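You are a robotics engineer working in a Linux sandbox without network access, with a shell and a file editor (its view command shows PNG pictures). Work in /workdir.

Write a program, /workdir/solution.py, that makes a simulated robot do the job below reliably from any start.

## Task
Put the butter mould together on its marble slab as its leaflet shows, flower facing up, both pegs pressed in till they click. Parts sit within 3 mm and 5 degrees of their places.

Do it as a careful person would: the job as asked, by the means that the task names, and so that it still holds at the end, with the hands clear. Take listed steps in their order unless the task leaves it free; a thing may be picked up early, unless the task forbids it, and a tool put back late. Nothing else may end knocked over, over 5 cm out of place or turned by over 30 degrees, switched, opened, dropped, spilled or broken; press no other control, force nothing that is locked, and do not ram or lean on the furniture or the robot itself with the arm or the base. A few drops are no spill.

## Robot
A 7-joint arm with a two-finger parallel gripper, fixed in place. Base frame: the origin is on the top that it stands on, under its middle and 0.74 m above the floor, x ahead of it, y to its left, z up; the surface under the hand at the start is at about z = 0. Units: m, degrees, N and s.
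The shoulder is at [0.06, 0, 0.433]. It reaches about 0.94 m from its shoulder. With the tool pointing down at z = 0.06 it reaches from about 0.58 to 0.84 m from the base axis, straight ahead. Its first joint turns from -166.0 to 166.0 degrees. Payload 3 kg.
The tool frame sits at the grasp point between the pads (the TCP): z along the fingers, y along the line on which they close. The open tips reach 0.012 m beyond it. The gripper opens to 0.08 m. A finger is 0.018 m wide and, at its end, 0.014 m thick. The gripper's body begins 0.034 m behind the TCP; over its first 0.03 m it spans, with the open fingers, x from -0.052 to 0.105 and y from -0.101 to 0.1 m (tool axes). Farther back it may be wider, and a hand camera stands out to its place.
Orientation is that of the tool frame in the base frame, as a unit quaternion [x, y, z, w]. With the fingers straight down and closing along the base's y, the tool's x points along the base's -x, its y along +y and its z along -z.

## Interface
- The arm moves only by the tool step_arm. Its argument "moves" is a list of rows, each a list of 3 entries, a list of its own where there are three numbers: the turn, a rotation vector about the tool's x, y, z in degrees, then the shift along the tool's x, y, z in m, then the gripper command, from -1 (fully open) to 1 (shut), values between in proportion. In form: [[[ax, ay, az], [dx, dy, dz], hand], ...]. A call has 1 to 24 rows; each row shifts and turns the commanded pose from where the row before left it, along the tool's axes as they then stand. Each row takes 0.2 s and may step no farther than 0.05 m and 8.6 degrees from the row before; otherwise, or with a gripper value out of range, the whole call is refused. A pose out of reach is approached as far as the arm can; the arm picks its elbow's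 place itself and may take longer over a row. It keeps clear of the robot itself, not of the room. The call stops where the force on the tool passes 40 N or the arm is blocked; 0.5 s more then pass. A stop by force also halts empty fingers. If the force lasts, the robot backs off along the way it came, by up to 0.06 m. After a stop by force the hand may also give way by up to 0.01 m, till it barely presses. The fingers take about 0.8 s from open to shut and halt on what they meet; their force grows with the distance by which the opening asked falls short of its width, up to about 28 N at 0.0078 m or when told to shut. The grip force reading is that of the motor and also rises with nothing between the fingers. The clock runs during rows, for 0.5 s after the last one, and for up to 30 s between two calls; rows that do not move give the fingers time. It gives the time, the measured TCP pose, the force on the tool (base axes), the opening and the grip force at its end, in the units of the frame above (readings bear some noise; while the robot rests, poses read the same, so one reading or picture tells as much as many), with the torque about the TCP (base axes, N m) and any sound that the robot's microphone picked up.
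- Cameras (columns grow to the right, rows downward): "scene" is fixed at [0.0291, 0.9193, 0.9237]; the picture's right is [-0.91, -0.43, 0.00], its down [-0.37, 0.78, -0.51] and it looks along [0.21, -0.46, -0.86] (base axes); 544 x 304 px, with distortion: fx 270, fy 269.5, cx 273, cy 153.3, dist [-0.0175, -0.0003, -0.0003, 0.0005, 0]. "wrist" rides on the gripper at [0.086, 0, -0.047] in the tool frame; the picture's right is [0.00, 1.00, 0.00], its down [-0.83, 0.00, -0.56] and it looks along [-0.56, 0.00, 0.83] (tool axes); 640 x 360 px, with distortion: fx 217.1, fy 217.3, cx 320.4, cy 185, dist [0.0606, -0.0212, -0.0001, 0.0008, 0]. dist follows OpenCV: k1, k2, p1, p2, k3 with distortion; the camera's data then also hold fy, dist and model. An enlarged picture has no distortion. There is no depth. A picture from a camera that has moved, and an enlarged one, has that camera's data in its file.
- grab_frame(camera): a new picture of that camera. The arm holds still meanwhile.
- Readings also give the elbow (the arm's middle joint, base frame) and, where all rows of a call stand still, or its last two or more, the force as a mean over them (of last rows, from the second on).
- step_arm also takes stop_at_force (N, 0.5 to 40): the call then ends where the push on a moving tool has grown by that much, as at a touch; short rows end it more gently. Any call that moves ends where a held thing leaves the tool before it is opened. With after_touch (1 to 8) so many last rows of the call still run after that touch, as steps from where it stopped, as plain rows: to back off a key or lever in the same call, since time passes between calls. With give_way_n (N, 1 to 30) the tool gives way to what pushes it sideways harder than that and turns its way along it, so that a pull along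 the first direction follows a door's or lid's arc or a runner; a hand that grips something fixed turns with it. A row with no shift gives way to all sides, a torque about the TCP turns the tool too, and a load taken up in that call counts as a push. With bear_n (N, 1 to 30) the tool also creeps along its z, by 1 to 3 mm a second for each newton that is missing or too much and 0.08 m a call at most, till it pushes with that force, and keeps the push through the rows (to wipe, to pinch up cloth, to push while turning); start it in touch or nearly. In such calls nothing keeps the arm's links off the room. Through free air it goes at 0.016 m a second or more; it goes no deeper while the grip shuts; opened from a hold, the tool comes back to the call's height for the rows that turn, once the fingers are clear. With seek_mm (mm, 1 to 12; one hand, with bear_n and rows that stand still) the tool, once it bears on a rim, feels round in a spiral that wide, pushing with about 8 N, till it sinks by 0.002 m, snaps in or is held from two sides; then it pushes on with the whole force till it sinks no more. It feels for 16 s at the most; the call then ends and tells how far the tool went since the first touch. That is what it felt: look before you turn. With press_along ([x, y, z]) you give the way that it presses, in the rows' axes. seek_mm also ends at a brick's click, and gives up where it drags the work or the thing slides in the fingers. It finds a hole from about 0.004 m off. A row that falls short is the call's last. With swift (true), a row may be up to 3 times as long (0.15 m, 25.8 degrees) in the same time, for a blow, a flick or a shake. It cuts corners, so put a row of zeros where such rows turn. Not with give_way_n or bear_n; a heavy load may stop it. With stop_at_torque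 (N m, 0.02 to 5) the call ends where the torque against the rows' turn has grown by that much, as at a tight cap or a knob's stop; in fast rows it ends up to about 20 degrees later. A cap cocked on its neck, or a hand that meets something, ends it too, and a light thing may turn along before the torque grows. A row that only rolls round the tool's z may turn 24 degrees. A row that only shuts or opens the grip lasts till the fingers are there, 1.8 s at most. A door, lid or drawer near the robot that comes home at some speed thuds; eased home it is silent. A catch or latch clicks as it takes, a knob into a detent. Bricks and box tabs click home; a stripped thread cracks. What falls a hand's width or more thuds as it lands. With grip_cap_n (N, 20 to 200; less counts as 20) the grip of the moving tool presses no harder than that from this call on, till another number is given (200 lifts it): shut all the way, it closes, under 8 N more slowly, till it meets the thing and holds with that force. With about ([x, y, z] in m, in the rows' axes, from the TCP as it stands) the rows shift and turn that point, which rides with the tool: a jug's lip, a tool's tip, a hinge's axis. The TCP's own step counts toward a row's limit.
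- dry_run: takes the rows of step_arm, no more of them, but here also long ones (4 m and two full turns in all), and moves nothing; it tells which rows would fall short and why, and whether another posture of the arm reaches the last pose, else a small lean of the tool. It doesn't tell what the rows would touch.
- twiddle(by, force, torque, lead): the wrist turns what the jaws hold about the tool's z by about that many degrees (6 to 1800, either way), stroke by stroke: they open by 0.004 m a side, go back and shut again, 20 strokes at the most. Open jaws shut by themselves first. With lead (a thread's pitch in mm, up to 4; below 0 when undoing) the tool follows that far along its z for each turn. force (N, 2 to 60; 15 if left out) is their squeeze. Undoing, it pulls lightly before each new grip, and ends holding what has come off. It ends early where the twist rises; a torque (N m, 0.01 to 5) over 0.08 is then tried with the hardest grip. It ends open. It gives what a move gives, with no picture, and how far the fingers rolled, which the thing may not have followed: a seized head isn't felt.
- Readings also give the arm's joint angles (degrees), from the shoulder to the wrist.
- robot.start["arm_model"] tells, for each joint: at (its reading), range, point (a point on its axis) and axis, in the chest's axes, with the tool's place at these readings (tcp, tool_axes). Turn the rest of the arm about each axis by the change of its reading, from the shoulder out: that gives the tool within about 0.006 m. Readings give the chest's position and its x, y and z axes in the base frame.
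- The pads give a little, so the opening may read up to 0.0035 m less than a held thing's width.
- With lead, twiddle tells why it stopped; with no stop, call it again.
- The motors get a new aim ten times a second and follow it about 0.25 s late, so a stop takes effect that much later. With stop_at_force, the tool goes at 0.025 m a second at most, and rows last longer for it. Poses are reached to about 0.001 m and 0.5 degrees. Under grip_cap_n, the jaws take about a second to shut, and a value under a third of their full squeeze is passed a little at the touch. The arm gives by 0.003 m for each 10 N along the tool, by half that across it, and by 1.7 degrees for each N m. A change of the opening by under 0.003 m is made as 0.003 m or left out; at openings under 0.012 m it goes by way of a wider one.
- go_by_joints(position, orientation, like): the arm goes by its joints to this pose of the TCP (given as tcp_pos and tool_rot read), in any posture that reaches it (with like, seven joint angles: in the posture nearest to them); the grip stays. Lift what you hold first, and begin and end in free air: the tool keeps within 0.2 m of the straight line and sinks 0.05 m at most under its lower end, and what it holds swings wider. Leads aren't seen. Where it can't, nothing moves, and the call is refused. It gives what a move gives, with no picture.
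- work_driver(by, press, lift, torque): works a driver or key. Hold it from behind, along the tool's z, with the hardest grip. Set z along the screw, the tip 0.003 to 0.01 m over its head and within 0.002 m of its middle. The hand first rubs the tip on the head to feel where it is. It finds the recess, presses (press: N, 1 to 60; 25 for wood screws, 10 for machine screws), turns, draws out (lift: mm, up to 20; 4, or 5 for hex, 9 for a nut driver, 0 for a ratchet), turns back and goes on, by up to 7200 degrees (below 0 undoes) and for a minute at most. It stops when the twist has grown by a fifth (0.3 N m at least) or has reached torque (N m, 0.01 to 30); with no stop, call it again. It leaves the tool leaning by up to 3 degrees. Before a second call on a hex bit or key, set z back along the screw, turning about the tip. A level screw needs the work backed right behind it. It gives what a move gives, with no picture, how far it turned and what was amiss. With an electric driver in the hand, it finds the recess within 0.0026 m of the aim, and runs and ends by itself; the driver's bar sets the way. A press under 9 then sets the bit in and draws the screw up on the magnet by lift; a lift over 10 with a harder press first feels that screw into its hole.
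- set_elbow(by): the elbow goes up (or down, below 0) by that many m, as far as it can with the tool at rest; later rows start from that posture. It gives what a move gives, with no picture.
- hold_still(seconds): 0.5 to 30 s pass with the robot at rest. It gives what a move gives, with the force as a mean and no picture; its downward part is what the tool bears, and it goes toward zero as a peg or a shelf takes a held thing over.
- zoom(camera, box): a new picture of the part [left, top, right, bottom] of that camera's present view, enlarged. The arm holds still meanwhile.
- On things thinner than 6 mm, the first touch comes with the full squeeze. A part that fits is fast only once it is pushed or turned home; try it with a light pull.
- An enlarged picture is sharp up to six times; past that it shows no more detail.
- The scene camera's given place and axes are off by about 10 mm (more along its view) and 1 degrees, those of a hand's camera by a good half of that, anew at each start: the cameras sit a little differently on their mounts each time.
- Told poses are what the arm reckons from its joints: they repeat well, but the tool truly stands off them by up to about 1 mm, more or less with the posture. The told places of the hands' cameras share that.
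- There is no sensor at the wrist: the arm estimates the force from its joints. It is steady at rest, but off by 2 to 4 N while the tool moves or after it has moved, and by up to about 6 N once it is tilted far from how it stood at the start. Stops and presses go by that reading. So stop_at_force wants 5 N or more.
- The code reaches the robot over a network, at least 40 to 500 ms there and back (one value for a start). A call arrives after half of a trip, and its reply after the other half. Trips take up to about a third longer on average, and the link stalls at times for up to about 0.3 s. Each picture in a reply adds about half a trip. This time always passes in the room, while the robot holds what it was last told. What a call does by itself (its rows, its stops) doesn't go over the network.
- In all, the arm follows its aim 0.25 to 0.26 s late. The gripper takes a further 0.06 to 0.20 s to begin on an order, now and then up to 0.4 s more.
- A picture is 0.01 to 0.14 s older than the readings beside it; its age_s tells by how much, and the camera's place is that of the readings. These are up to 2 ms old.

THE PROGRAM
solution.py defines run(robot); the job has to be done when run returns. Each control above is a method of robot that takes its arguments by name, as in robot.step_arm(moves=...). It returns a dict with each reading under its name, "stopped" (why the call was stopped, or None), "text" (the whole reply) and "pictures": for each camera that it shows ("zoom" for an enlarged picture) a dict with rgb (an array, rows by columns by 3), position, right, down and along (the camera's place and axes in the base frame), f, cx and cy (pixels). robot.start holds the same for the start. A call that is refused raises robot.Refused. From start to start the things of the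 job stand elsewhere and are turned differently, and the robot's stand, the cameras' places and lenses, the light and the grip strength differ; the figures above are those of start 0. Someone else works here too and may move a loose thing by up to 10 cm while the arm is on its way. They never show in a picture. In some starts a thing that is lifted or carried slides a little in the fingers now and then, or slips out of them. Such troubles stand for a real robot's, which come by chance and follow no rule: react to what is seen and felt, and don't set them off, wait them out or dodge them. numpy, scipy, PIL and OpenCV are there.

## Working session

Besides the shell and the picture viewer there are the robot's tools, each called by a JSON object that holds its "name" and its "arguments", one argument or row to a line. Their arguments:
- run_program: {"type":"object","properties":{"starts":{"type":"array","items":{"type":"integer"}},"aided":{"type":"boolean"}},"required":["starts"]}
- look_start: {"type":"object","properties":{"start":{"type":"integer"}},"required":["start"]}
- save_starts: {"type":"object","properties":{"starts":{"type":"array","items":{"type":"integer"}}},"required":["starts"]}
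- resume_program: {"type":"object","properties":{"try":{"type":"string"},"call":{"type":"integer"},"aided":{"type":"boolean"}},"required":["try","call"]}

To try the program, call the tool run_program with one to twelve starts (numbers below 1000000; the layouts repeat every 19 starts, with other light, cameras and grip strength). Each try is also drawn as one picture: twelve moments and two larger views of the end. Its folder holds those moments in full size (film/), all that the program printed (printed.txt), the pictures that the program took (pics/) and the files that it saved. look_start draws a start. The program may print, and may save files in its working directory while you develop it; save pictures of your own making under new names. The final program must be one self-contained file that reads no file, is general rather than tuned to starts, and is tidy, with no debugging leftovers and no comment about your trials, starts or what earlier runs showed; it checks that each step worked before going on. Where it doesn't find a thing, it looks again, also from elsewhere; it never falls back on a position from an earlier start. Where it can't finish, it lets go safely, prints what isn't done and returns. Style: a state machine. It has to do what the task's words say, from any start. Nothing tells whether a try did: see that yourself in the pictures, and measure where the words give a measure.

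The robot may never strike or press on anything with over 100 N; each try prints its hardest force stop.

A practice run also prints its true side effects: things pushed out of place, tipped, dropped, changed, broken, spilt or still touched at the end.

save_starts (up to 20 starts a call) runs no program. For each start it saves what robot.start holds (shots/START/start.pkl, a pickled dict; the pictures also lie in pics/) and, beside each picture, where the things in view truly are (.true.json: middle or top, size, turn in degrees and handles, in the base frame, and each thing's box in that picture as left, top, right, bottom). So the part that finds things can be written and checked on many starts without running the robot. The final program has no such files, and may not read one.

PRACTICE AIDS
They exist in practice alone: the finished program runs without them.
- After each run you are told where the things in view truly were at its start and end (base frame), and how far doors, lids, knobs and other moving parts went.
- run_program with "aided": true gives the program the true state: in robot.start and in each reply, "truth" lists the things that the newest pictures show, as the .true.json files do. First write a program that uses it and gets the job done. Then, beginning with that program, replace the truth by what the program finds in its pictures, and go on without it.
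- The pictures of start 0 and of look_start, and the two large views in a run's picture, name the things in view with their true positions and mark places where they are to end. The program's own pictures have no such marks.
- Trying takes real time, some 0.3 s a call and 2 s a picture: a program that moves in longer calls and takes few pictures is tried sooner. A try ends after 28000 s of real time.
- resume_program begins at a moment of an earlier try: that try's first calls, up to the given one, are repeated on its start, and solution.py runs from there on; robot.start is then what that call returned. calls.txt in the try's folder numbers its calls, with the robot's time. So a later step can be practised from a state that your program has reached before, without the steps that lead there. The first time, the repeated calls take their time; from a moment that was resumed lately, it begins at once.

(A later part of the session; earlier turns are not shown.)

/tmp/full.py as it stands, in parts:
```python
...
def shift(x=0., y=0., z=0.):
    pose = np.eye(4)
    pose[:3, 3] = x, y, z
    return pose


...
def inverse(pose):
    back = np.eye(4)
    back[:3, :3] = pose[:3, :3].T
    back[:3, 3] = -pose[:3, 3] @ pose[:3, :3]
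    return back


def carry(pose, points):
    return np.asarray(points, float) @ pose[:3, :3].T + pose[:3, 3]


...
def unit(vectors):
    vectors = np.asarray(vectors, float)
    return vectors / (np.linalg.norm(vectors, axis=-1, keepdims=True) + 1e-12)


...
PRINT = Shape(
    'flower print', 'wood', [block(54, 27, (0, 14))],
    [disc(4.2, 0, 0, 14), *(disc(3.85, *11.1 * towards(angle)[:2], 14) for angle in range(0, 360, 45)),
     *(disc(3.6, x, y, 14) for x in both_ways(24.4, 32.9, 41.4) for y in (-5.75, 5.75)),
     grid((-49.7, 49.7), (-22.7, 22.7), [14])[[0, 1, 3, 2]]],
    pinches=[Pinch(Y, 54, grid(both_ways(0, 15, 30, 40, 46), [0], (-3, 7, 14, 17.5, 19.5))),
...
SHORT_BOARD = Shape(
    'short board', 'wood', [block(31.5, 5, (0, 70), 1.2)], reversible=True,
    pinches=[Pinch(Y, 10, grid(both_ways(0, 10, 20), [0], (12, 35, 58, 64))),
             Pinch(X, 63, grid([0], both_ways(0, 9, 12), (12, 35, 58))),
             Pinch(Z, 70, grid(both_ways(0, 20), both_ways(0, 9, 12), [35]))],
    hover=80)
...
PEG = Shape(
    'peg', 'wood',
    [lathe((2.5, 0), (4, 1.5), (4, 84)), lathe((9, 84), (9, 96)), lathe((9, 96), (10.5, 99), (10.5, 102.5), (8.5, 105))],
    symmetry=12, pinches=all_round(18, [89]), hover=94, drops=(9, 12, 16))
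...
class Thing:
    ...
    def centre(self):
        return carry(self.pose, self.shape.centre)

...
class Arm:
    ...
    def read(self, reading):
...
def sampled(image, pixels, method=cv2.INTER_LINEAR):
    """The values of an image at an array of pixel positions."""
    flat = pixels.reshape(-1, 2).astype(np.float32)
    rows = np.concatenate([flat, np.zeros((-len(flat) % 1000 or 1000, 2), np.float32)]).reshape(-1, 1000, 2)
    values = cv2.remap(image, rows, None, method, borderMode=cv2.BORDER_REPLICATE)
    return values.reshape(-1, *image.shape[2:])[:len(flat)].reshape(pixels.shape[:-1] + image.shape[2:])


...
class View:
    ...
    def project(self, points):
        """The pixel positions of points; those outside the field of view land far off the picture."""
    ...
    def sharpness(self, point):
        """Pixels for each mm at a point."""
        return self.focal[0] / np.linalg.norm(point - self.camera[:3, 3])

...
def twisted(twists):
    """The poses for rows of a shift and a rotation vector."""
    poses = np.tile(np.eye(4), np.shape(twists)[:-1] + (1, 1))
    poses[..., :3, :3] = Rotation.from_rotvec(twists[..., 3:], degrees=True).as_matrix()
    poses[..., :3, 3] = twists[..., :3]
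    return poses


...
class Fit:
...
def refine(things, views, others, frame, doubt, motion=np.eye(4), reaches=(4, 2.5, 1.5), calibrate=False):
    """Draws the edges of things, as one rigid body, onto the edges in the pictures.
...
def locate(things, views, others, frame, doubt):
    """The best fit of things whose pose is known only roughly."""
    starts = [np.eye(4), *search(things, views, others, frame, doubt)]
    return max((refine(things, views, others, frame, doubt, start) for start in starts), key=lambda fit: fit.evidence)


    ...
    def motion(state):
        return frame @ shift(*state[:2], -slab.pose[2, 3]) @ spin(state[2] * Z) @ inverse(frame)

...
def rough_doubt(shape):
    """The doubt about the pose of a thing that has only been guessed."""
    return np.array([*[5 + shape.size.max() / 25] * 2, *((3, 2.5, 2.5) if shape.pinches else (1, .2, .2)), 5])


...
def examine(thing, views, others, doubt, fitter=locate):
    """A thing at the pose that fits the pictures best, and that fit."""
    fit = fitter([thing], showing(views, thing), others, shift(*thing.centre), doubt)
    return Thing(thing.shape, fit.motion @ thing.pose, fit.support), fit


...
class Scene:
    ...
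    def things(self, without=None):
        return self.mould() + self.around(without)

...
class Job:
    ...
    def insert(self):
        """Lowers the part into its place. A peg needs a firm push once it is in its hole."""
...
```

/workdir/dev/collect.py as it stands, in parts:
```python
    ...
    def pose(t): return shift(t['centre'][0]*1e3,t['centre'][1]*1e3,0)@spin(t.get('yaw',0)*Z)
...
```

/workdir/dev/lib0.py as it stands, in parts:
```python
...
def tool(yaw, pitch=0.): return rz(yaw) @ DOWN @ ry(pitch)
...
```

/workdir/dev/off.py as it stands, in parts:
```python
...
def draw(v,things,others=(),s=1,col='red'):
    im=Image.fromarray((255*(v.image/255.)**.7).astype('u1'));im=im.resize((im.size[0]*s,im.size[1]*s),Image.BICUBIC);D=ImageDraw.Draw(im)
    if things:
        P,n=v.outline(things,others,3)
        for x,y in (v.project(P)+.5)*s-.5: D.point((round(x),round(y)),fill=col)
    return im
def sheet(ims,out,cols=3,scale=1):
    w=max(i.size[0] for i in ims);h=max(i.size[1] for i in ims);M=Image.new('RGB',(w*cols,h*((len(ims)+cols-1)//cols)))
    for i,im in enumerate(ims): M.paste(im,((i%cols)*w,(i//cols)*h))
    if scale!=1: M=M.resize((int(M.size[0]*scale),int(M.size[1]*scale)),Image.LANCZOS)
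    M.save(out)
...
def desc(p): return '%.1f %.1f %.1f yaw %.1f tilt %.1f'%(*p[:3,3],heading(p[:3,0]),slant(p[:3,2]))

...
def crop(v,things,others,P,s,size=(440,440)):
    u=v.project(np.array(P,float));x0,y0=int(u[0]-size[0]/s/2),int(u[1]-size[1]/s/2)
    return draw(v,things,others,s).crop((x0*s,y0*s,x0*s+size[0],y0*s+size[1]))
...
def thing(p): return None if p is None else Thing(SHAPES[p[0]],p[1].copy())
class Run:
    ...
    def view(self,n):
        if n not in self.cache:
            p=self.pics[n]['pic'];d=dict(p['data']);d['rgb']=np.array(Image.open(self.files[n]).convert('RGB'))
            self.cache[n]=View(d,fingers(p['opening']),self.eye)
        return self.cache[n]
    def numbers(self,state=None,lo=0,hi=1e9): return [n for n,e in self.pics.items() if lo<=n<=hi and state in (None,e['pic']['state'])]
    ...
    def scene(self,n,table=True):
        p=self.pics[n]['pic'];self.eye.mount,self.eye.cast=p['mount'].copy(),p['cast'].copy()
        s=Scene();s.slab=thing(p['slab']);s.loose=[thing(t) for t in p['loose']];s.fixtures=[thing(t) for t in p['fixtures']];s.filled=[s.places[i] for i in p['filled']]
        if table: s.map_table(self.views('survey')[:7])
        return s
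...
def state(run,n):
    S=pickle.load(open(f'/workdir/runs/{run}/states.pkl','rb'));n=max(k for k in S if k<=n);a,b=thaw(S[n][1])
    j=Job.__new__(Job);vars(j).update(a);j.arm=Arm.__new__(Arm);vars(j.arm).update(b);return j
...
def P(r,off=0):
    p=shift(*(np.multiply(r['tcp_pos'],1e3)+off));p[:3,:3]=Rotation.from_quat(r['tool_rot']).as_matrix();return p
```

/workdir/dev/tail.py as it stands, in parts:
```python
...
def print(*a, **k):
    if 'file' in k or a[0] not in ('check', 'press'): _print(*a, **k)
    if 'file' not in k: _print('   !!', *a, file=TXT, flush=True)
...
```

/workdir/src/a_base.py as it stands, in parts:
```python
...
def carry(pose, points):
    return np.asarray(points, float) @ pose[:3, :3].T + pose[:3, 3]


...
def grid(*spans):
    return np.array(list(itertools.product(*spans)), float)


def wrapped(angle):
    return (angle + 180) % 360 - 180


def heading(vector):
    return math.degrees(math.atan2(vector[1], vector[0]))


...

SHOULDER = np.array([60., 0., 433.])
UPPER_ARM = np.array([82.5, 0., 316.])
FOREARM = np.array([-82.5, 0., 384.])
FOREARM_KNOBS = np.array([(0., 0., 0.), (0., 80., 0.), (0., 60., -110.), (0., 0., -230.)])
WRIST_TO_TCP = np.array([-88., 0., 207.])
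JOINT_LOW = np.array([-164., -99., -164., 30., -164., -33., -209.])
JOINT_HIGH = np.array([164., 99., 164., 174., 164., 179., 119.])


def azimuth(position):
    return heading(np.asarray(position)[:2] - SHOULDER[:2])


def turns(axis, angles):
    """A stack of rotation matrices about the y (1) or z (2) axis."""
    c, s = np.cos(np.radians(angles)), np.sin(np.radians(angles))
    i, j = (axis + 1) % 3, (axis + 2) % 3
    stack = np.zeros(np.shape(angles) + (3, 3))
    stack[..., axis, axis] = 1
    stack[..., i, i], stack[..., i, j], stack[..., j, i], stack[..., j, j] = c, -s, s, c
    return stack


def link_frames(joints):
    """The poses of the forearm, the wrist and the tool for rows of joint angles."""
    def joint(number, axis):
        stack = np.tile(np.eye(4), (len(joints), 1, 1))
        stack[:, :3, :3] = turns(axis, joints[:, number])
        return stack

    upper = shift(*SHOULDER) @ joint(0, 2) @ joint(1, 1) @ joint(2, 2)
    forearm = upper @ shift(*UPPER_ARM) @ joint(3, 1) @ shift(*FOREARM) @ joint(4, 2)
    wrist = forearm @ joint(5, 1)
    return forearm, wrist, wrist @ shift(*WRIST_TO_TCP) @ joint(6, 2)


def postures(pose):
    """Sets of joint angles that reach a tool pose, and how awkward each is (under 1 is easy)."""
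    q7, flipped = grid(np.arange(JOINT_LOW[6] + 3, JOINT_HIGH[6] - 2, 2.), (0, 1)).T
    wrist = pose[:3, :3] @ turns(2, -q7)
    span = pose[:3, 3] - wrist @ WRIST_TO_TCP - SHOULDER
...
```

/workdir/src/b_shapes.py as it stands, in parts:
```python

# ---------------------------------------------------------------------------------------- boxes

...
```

View /tmp/a.png

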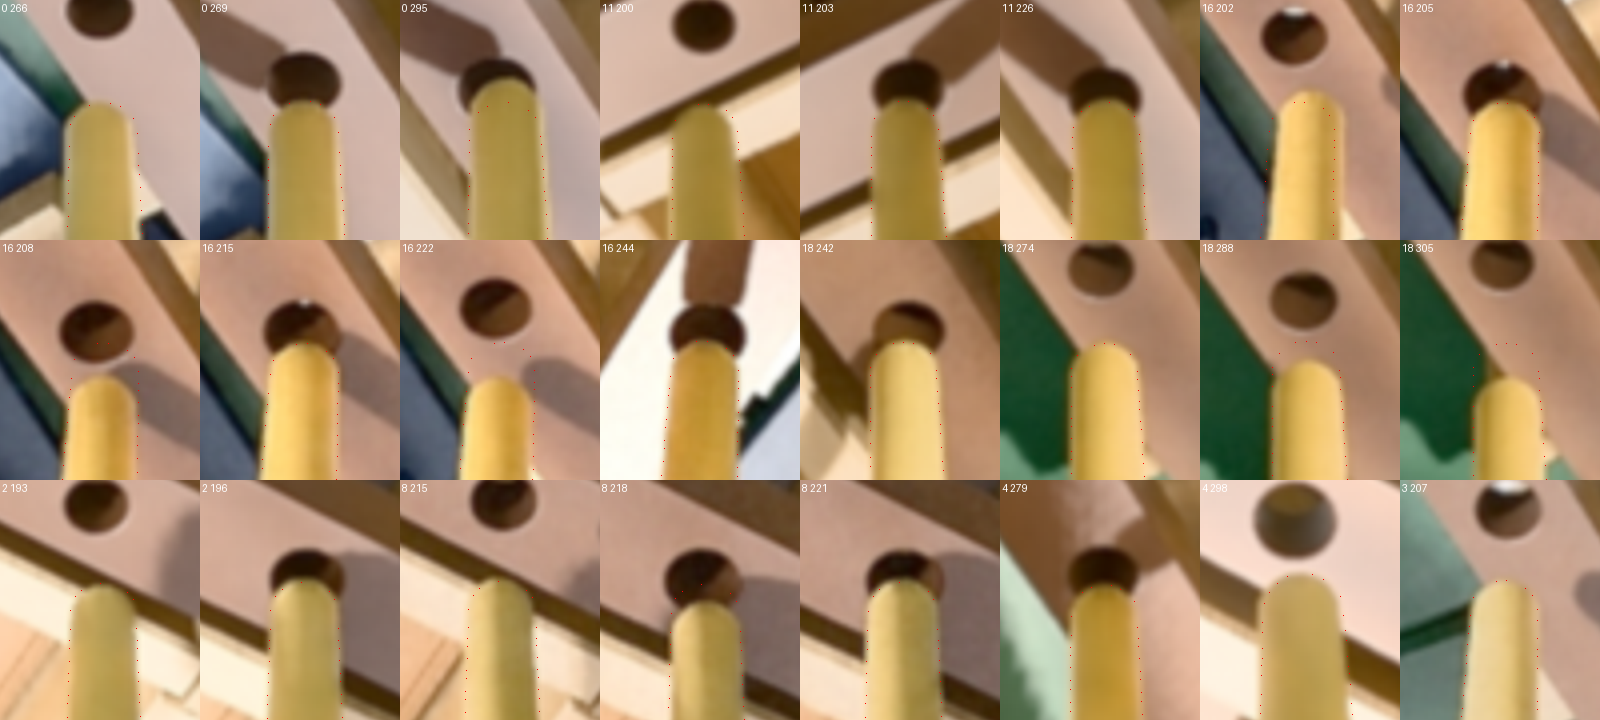

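```bash
cd /workdir/dev; cat > w4.py <<'E'
from off import *
def cases():
    for name in sorted(os.listdir('/workdir/data')):
        R=Run(name);N=[n for n in R.numbers('align') if R.pics[n]['pic']['held'] and R.pics[n]['pic']['held'][0][0]=='peg']
        for a,b in list(zip(N[::2],N[1::2]))[:14]:
            yield name,R,a,b
def tipped(peg,view,dbg=None):
    top,end=view.project(carry(peg.pose,[55*Z,0*Z]))
    along=unit(end-top);scale=view.sharpness(peg.pose[:3,3])
    steps=np.arange(0,np.linalg.norm(end-top)+25*scale,.1*scale)
    pixels=top+steps[:,None,None]*along+np.array([-1,0,1])[:,None]*scale*along[::-1]*(-1,1)
    colours=sampled(view.image,pixels).mean(1);light=np.log(colours+12)
    change=light[16:]-light[:-16];bright=change.mean(1,keepdims=True)
    strength=np.linalg.norm(change-bright,axis=1)+.12*np.abs(bright[:,0])
    first=np.argmax(strength>min(.12,.6*strength.max()))
    near=slice(first,first+30);c=colours**1.5
    slope=np.linalg.norm(c[12:]-c[:-12],axis=1)[2:]
    peak=first+slope[near].argmax()
    if dbg is not None: dbg+= [strength[:max(1,first-12)].max(),strength[near].max()]
    leans=np.arange(-20,20,.05)
    turned=view.tool@twisted(leans[:,None]*np.eye(6)[4])@inverse(view.tool)@peg.pose
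    foot=PEG.corners[PEG.corners[:,2]<2]
    reach=((view.project(foot@turned[:,:3,:3].transpose(0,2,1)+turned[:,None,:3,3])-top)@along).max(1)
    return Thing(PEG,turned[np.abs(reach-steps[peak+8]).argmin()])
if __name__=='__main__':
  last=None;ims=[]
  for name,R,a,b in cases():
    sc=R.scene(b,False);V=[R.view(a),R.view(b)];p=R.pics[b]['pic'];part=thing(p['held'][0]);tool=V[1].tool
    part.pose=tool@inverse(p['tool'])@part.pose
    f=locate([part],V,sc.things(),tool,np.array((3,1,3,.7,4,.7)));t=Thing(PEG,f.motion@part.pose);D=[]
    u=tipped(t,V[1],D);w=tipped(t,V[0]);h=inverse(tool)@u.pose
    if last is None or last[0]!=name or b-last[1]>25: print('\n'+name[4:],end=': ')
    last=(name,b);print('%d x%.1f/%.1f z%.1f (%.2f %.2f)'%(b,h[0,3],(inverse(tool)@w.pose)[0,3],h[2,3],*D),end=' ')
    ims.append(crop(V[1],[u],[],u.pose[:3,3],4,(110,130)))
  sheet(ims,'/tmp/a.png',14)
E
python w4.py
```

```text
start0: 266 x-0.6/-0.1 z89.7 (0.02 0.52) 269 x-0.9/-0.9 z89.7 (0.03 0.35) 289 x0.5/0.6 z89.2 (0.03 0.61) 292 x0.2/0.3 z88.7 (0.04 0.41) 295 x0.1/0.4 z89.0 (0.03 0.50) 298 x-0.2/0.2 z89.2 (0.04 0.45) 
start11: 200 x2.1/2.7 z88.3 (0.04 0.86) 203 x-0.1/-0.3 z88.5 (0.05 0.43) 223 x-0.9/-0.7 z88.3 (0.03 0.64) 226 x-1.3/-1.6 z88.2 (0.03 0.37) 
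start15: 333 x-0.9/-0.7 z89.4 (0.04 0.61) 336 x-1.2/-1.0 z89.4 (0.04 0.82) 358 x1.6/2.0 z90.7 (0.04 0.97) 361 x1.5/1.8 z90.8 (0.03 0.98) 364 x1.4/1.9 z90.8 (0.03 1.01) 367 x1.4/1.8 z90.8 (0.03 1.01) 370 x1.5/1.8 z90.8 (0.03 1.03) 375 x-1.2/-1.0 z90.9 (0.04 0.59) 378 x-1.4/-1.3 z90.8 (0.04 0.62) 381 x-1.4/-1.7 z90.8 (0.04 0.60) 384 x-1.4/-1.7 z90.8 (0.04 0.57) 387 x-1.4/-1.7 z90.8 (0.05 0.56) 392 x-1.1/-1.0 z90.8 (0.04 0.58) 395 x-0.3/-0.1 z90.8 (0.03 0.67) 
start16: 202 x-0.0/0.0 z91.0 (0.04 0.37) 205 x0.0/0.3 z90.7 (0.04 0.35) 208 x0.2/-0.4 z90.8 (0.10 0.47) 212 x0.1/0.1 z91.0 (0.03 0.51) 215 x-0.2/0.2 z90.7 (0.06 0.35) 218 x-0.2/0.2 z90.8 (0.07 0.50) 222 x0.4/-0.2 z90.5 (0.07 0.48) 225 x-0.1/-0.2 z90.7 (0.06 0.35) 228 x-0.0/0.0 z90.8 (0.04 0.47) 241 x0.1/-0.3 z90.9 (0.06 0.90) 244 x-0.3/-0.7 z91.0 (0.06 0.50) 265 x-11.6/-11.5 z89.9 (0.04 0.67) 268 x-11.9/-11.7 z89.7 (0.07 0.37) 
start18: 239 x19.5/19.4 z87.7 (0.02 0.20) 242 x19.3/19.4 z87.7 (0.02 0.61) 
start18: 268 x-4.4/-4.2 z89.7 (0.03 0.31) 271 x-4.9/-4.6 z90.4 (0.04 0.30) 274 x-4.9/-4.6 z90.4 (0.03 0.30) 277 x-4.5/-4.2 z89.7 (0.02 0.32) 280 x-4.6/-4.3 z89.8 (0.03 0.31) 285 x-4.5/-4.4 z90.0 (0.03 0.30) 288 x-4.4/-4.3 z89.8 (0.03 0.33) 291 x-4.4/-4.2 z89.8 (0.04 0.32) 294 x-4.3/-4.2 z89.8 (0.04 0.33) 297 x-4.3/-4.2 z89.8 (0.03 0.32) 302 x-3.1/-3.9 z89.8 (0.03 0.35) 305 x-4.5/-4.8 z89.9 (0.03 0.26) 
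start2: 193 x1.5/1.5 z89.4 (0.06 0.67) 196 x-0.9/-1.2 z89.3 (0.04 0.42) 216 x0.3/0.3 z90.6 (0.04 0.42) 219 x-0.8/-0.8 z90.5 (0.04 0.47) 
start3: 207 x-0.7/-0.7 z89.8 (0.02 0.22) 210 x-0.8/-0.6 z89.9 (0.06 0.51) 232 x-29.1/-30.5 z83.3 (0.05 0.63) 235 x-30.2/-30.4 z82.9 (0.06 0.34) 
start4: 276 x-0.3/-0.3 z89.9 (0.04 0.42) 279 x-0.2/-0.2 z89.9 (0.05 0.67) 298 x-23.9/-25.3 z84.6 (0.05 0.54) 301 x-25.6/-25.9 z84.1 (0.06 0.23) 
start8: 215 x2.0/2.2 z89.6 (0.06 0.75) 218 x-0.4/-0.6 z89.8 (0.06 0.33) 221 x-0.6/-0.6 z89.7 (0.07 0.48) 240 x0.9/1.2 z90.5 (0.08 0.49) 243 x-0.2/-0.2 z90.6 (0.08 0.51) 
```

View /tmp/a.png

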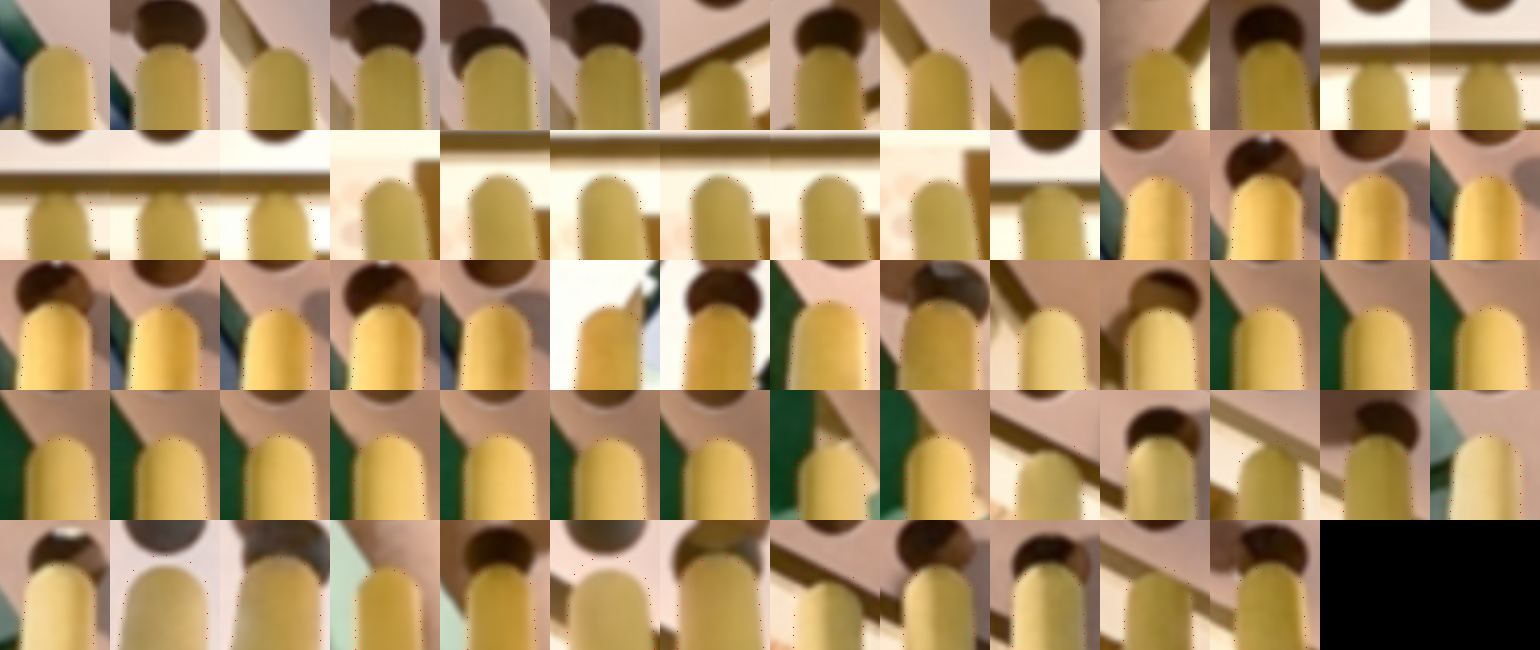

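```bash
cd /workdir/dev; cat > w5.py <<'E'
from off import *
import full
R=Run('024_start13');N=R.numbers('search');print(N[:24]);ims=[]
for k in (2,3,4,5,6):
    ns=N[3*k:3*k+3]
    if len(ns)<3: break
    sc=R.scene(N[3*k+3] if len(N)>3*k+3 else ns[-1],False);V=[R.view(n) for n in ns]
    j=state('024_start13',ns[-1]+1);P=[t for t in j.scene.loose if t.shape is PRINT]
    if not P: continue
    t=P[0];others=j.scene.things(t)
    f=refine([t],V,others,shift(*t.centre),rough_doubt(PRINT));print('was',desc(t.pose),'%.2f %.0f'%(f.support,f.evidence))
    for doubt in ((4,4,5,9,9,4),(3,3,4,12,12,3)):
        t0=time.time();u,f=examine(t,V,others,np.array(doubt,float));print('   ',desc(u.pose),u.centre.round(),'%.2f %.0f'%(f.support,f.evidence),'%.1fs'%(time.time()-t0))
    if k<4: ims+=[crop(v,[u],others,u.centre,3,(400,400)) for v in V]
R=Run('024_start5');ns=[68,71,73];j=state('024_start5',74);t=[t for t in j.scene.loose if t.shape is SHORT_BOARD][0];R.scene(73,False)
print(desc(t.pose),t.support,j.scene.table)
ims+=[draw(R.view(n),[t],[],1).resize((400,225)) for n in ns]
sheet(ims,'/tmp/a.png',3)
E
python w5.py
```

```text
[33, 35, 38, 40, 42, 44, 58, 60, 62, 64, 66, 69, 79, 81, 83, 92, 95, 97, 99, 101, 103, 105, 107, 109]
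was 138.1 -282.9 6.9 yaw 66.3 tilt 2.2 0.60 71
    141.3 -283.7 16.7 yaw 67.2 tilt 20.2 [ 139. -283.   23.] 0.78 179 0.8s
    141.3 -283.6 16.4 yaw 67.3 tilt 19.5 [ 139. -283.   23.] 0.77 172 0.6s
was 140.1 -283.3 17.4 yaw 67.3 tilt 10.3 0.72 148
    141.4 -283.5 16.5 yaw 67.3 tilt 18.4 [ 139. -283.   23.] 0.80 193 1.0s
    141.4 -283.5 16.5 yaw 67.3 tilt 18.6 [ 139. -283.   23.] 0.81 195 0.9s
was 137.6 -281.8 15.3 yaw 66.3 tilt 0.9 0.64 98
    140.8 -283.3 16.3 yaw 67.1 tilt 15.3 [ 139. -283.   23.] 0.77 177 1.0s
    141.2 -283.4 15.7 yaw 67.2 tilt 17.2 [ 139. -283.   22.] 0.80 194 1.0s
was 138.7 -282.5 13.6 yaw -112.8 tilt 3.0 0.58 74
    140.1 -283.1 16.7 yaw -113.0 tilt 11.1 [ 139. -283.   24.] 0.62 97 0.9s
    141.3 -283.3 15.8 yaw -112.7 tilt 18.4 [ 139. -282.   22.] 0.80 196 0.8s
was 139.4 -283.0 9.3 yaw 67.1 tilt 2.4 0.63 91
    141.6 -283.7 16.5 yaw 67.3 tilt 18.3 [ 140. -283.   23.] 0.82 208 0.8s
    141.6 -283.6 16.3 yaw 67.2 tilt 18.5 [ 140. -283.   23.] 0.81 204 0.7s
56.5 -133.2 8.1 yaw -179.9 tilt 2.1 0.7615744075468802 (array([[  1.  ,   0.  ,   0.  , 269.57],
       [  0.  ,   1.  ,   0.  , 180.  ],
       [  0.  ,   0.  ,   1.  ,   0.  ],
       [  0.  ,   0.  ,   0.  ,   1.  ]]), array([369.57, 600.  ]))
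```

View /tmp/a.png

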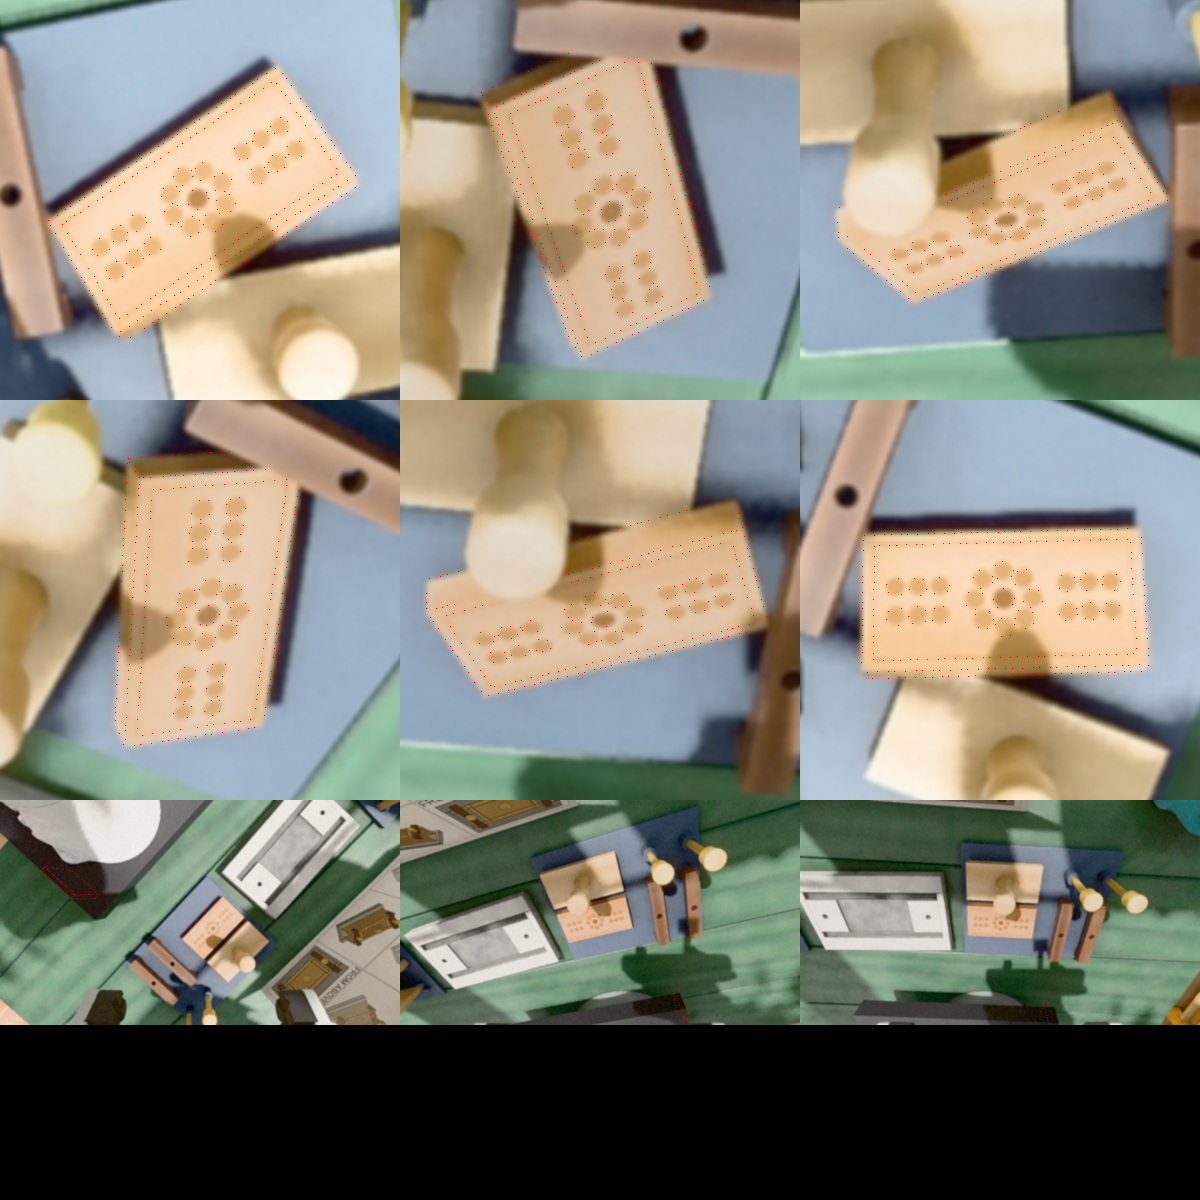

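```bash
cd /workdir; diff -rq src bak/src_024; cat dev/sub.py; cat > /tmp/e1.py <<'E'
import sys; sys.path.insert(0,'/workdir/dev')
s=open('/workdir/src/a_base.py').read()
a=s.index('SHOULDER = np.array'); b=s.index('# ---------------------------------------------------------------------------------------- boxes') if 'boxes\n' in s else len(s)
new='''SHOULDER = np.array([60., 0., 433.])
UPPER_ARM = np.array([82.5, 0., 316.])
FOREARM = np.array([-82.5, 0., 384.])
WRIST_TO_TCP = np.array([-88., 0., 207.])
JOINTS = (SHOULDER, 2), (0 * Z, 1), (0 * Z, 2), (UPPER_ARM, 1), (FOREARM, 2), (0 * Z, 1), (WRIST_TO_TCP, 2)
JOINT_LOW = np.array([-164., -99., -164., 30., -164., -33., -209.])
JOINT_HIGH = np.array([164., 99., 164., 174., 164., 179., 119.])

# Points of the robot that it keeps away from its own column and shoulder.
FOREARM_KNOBS = np.array([(0., 0., 0.), (0., 80., 0.), (0., 60., -110.), (0., 0., -230.)])
HAND_KNOBS = np.array([(0., 77., -65.), (0., -73., -65.), (83., 0., -55.), (0., 0., -65.)])
NECK_KNOBS = grid([0], [0], (-100, -140, -180, -215))


def azimuth(position):
    return heading(np.asarray(position)[:2] - SHOULDER[:2])


def turns(axis, angles):
    """A stack of rotation matrices about the y (1) or z (2) axis."""
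    c, s = np.cos(np.radians(angles)), np.sin(np.radians(angles))
    i, j = (axis + 1) % 3, (axis + 2) % 3
    stack = np.zeros(np.shape(angles) + (3, 3))
    stack[..., axis, axis] = 1
    stack[..., i, i], stack[..., i, j], stack[..., j, i], stack[..., j, j] = c, -s, s, c
    return stack


def link_frames(joints):
    """The poses of the seven links for rows of joint angles; the last three are forearm, wrist and tool."""
    frames = [np.eye(4)]
    for (offset, axis), angles in zip(JOINTS, joints.T):
        step = np.tile(shift(*offset), (len(joints), 1, 1))
        step[:, :3, :3] = turns(axis, angles)
        frames.append(frames[-1] @ step)
    return frames[1:]


def awkwardness(joints):
    """For rows of joint angles, how near the arm is to its limits and to itself: under 1 is easy."""
    _, shoulder, _, elbow, forearm, _, tool = (shift(*-SHOULDER) @ frames for frames in link_frames(joints))
    room = np.minimum(joints - JOINT_LOW, JOINT_HIGH - joints) / [20, 20, 20, 10, 20, 15, 20]
    elbow_out = np.abs((elbow[:, :3, 3] * unit(np.cross(forearm[:, :3, 3], Z))).sum(1))
    hand, neck = carry(tool, HAND_KNOBS), carry(tool, NECK_KNOBS)
    axle = shoulder[:, None, :3, 1]
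    neck -= axle * np.clip((neck * axle).sum(2, keepdims=True), -70, 70)
    gaps = np.column_stack([np.linalg.norm(carry(forearm, FOREARM_KNOBS)[..., :2], axis=2).min(1) - 120,
                            (np.linalg.norm(hand[..., :2], axis=2) - np.interp(hand[..., 2], (-210, -150), (132, 116))).min(1) * 3,
                            np.linalg.norm(neck, axis=2).min(1) - 135])
    cost = (2 * np.clip(1 - room, 0, None) ** 2).sum(1) + (1.5 * np.clip(1 - gaps / 30, 0, None) ** 2).sum(1)
    cost += (elbow_out / 130) ** 2 + (joints[:, 2] / 55) ** 2 + (joints[:, 4] / 125) ** 2
    return np.where((room.min(1) > .15) & (gaps.min(1) > 0) & (elbow_out < 220) & (elbow[:, 2, 3] > 0), cost, np.inf)


def postures(pose):
    """Sets of joint angles that reach a tool pose and how awkward they are, the easiest first."""
    q7, flipped = grid(np.arange(JOINT_LOW[6] + 3, JOINT_HIGH[6] - 2, 2.), (0, 1)).T
    wrist = pose[:3, :3] @ turns(2, -q7)
    span = pose[:3, 3] - wrist @ WRIST_TO_TCP - SHOULDER
    a, b = np.linalg.norm(UPPER_ARM), np.linalg.norm(FOREARM)
    bend = ((span ** 2).sum(1) - a * a - b * b) / (2 * a * b)
    q4 = np.degrees(np.arccos(np.clip(bend, -1, 1)) + math.acos(UPPER_ARM @ FOREARM / (a * b)))
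    from_forearm = turns(1, -q4) @ UPPER_ARM + FOREARM
    from_wrist = np.einsum('nji,nj->ni', wrist, span)
    sine = -from_wrist[:, 1] / from_forearm[:, 0]
    q5 = np.degrees(np.arcsin(np.clip(sine, -1, 1)))
    q5 = np.where(flipped, wrapped(180 - q5), q5)
    q6 = wrapped(np.degrees(np.arctan2(from_forearm[:, 0] * np.cos(np.radians(q5)), from_forearm[:, 2])
                            - np.arctan2(from_wrist[:, 0], from_wrist[:, 2])))
    upper = wrist @ turns(1, -q6) @ turns(2, -q5) @ turns(1, -q4)
    side = np.sign(upper[:, 0, 2] * span[:, 0] + upper[:, 1, 2] * span[:, 1])
    q1 = np.degrees(np.arctan2(side * upper[:, 1, 2], side * upper[:, 0, 2]))
    q2 = side * np.degrees(np.arccos(np.clip(upper[:, 2, 2], -1, 1)))
    q3 = np.degrees(np.arctan2(side * upper[:, 2, 1], -side * upper[:, 2, 0]))
    joints = np.stack([q1, q2, q3, q4, q5, q6, q7], 1)[(np.abs(bend) < 1) & (np.abs(sine) < 1)]
    costs = awkwardness(joints)
    order = costs.argsort()[:np.isfinite(costs).sum()]
    return joints[order], costs[order]


def glide(joints, way):
    """From rows of joint angles, the postures that follow as the tool is shifted straight by a vector.

    The robot turns its joints as little as it can. With each posture comes its awkwardness, which here
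    includes joints that have to race, as that makes the tool stray from its line.
    """
    count = math.ceil(np.linalg.norm(way) / 10 + 1e-6)
    step = np.append(way, [0, 0, 0]) / 1e3 / count

    def rates(joints):
        frames = link_frames(joints)
        axes = np.stack([frame[:, :3, axis] for frame, (_, axis) in zip(frames, JOINTS)], 1)
        levers = np.stack([(frames[-1] - frame)[:, :3, 3] for frame in frames], 1) / 1e3
        return np.degrees(np.linalg.pinv(np.concatenate([np.cross(axes, levers), axes], 2).transpose(0, 2, 1)) @ step)

    path = [joints]
    for _ in range(count):
        path.append(path[-1] + rates(path[-1] + rates(path[-1]) / 2))
    pace = np.linalg.norm(np.diff(path, axis=0), axis=2) / max(np.linalg.norm(way) / count, 1)
    costs = awkwardness(np.concatenate(path[1:])).reshape(pace.shape) + np.where(pace < 2.5, (pace / .75) ** 2, np.inf)
    return np.array(path[1:]), costs


def posture(pose, ways=()):
    """The easiest joint angles for a tool pose from which the tool can be shifted by these vectors, and their cost."""
    joints, costs = postures(pose)
    if len(joints) and len(ways):
        choice = np.unique(np.geomspace(1, len(joints), 14).astype(int)) - 1
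        joints, costs = joints[choice], np.max([costs[choice], *(glide(joints[choice], way)[1].max(0) for way in ways)], 0)
    return (joints[costs.argmin()], costs.min()) if np.isfinite(costs).any() else (None, np.inf)
'''
s=s[:a]+new+(s[b:] if b<len(s) else '')
s=s.replace('''    return np.asarray(points, float) @ pose[:3, :3].T + pose[:3, 3]
''','''    """Points moved by a pose, or by each of a stack of poses."""
    moved = np.asarray(points, float) @ np.swapaxes(pose[..., :3, :3], -1, -2)
    return moved + (pose[:3, 3] if pose.ndim == 2 else pose[:, None, :3, 3])
''')
open('/workdir/src/a_base.py','w').write(s)
E
python /tmp/e1.py; tail -5 src/a_base.py; head -5 src/b_shapes.py; grep -n 'link_frames\|posture(' src/[c-h]*.py dev/tail.py | cut -c1-170
```

```text
import os; os.chdir('/workdir')
def sub(f,a,b,n=1):
    s=open(f).read(); assert s.count(a)>=1,(f,a); open(f,'w').write(s.replace(a,b) if n==0 else s.replace(a,b,n))
    joints, costs = postures(pose)
    if len(joints) and len(ways):
        choice = np.unique(np.geomspace(1, len(joints), 14).astype(int)) - 1
        joints, costs = joints[choice], np.max([costs[choice], *(glide(joints[choice], way)[1].max(0) for way in ways)], 0)
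    return (joints[costs.argmin()], costs.min()) if np.isfinite(costs).any() else (None, np.inf)


# ---------------------------------------------------------------------------------------- boxes

@dataclass
src/c_arm.py:93:    def take_posture(self, joints):
src/c_arm.py:95:        way = link_frames(np.linspace(self.joints, joints, 7))[2][1:]
src/e_route.py:10:    forearm, wrist, tool = link_frames(joints)
src/e_route.py:21:        joints, _ = posture(higher, joints)
src/e_route.py:37:    tool, chosen = link_frames(joints[None])[2][0], [joints]
src/e_route.py:40:        tools = link_frames(tries)[2]
src/e_route.py:54:    tips, at_ends = link_frames(ends)[2][:, :3, 3], arm_clearance(ends, hand, obstacles)
src/e_route.py:58:        away = np.linalg.norm(link_frames(joints)[2][:, None, :3, 3] - tips, axis=2)
src/e_route.py:72:    heights = link_frames(nodes)[2][:, 2, 3]
src/e_route.py:99:            there, cost = posture(pose) if room >= 40 else (None, np.inf)
src/g_plan.py:64:    joints, cost = posture(tool)
src/g_plan.py:67:    near = [posture(pose, joints) for pose in (tool @ shift(z=-STAND_OFF), shift(z=rise) @ tool)]
src/g_plan.py:70:    forearm, wrist, _ = link_frames(np.array([joints] + [other for other, _ in near]))
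src/h_job.py:80:        last = posture(goal, None if then is None else posture(then)[0])[0]
src/h_job.py:87:                    arm.take_posture(joints)
dev/tail.py:99:        q = [posture(p @ t.hold)[0] for p in (t.part.pose, t.goal.pose)]
```

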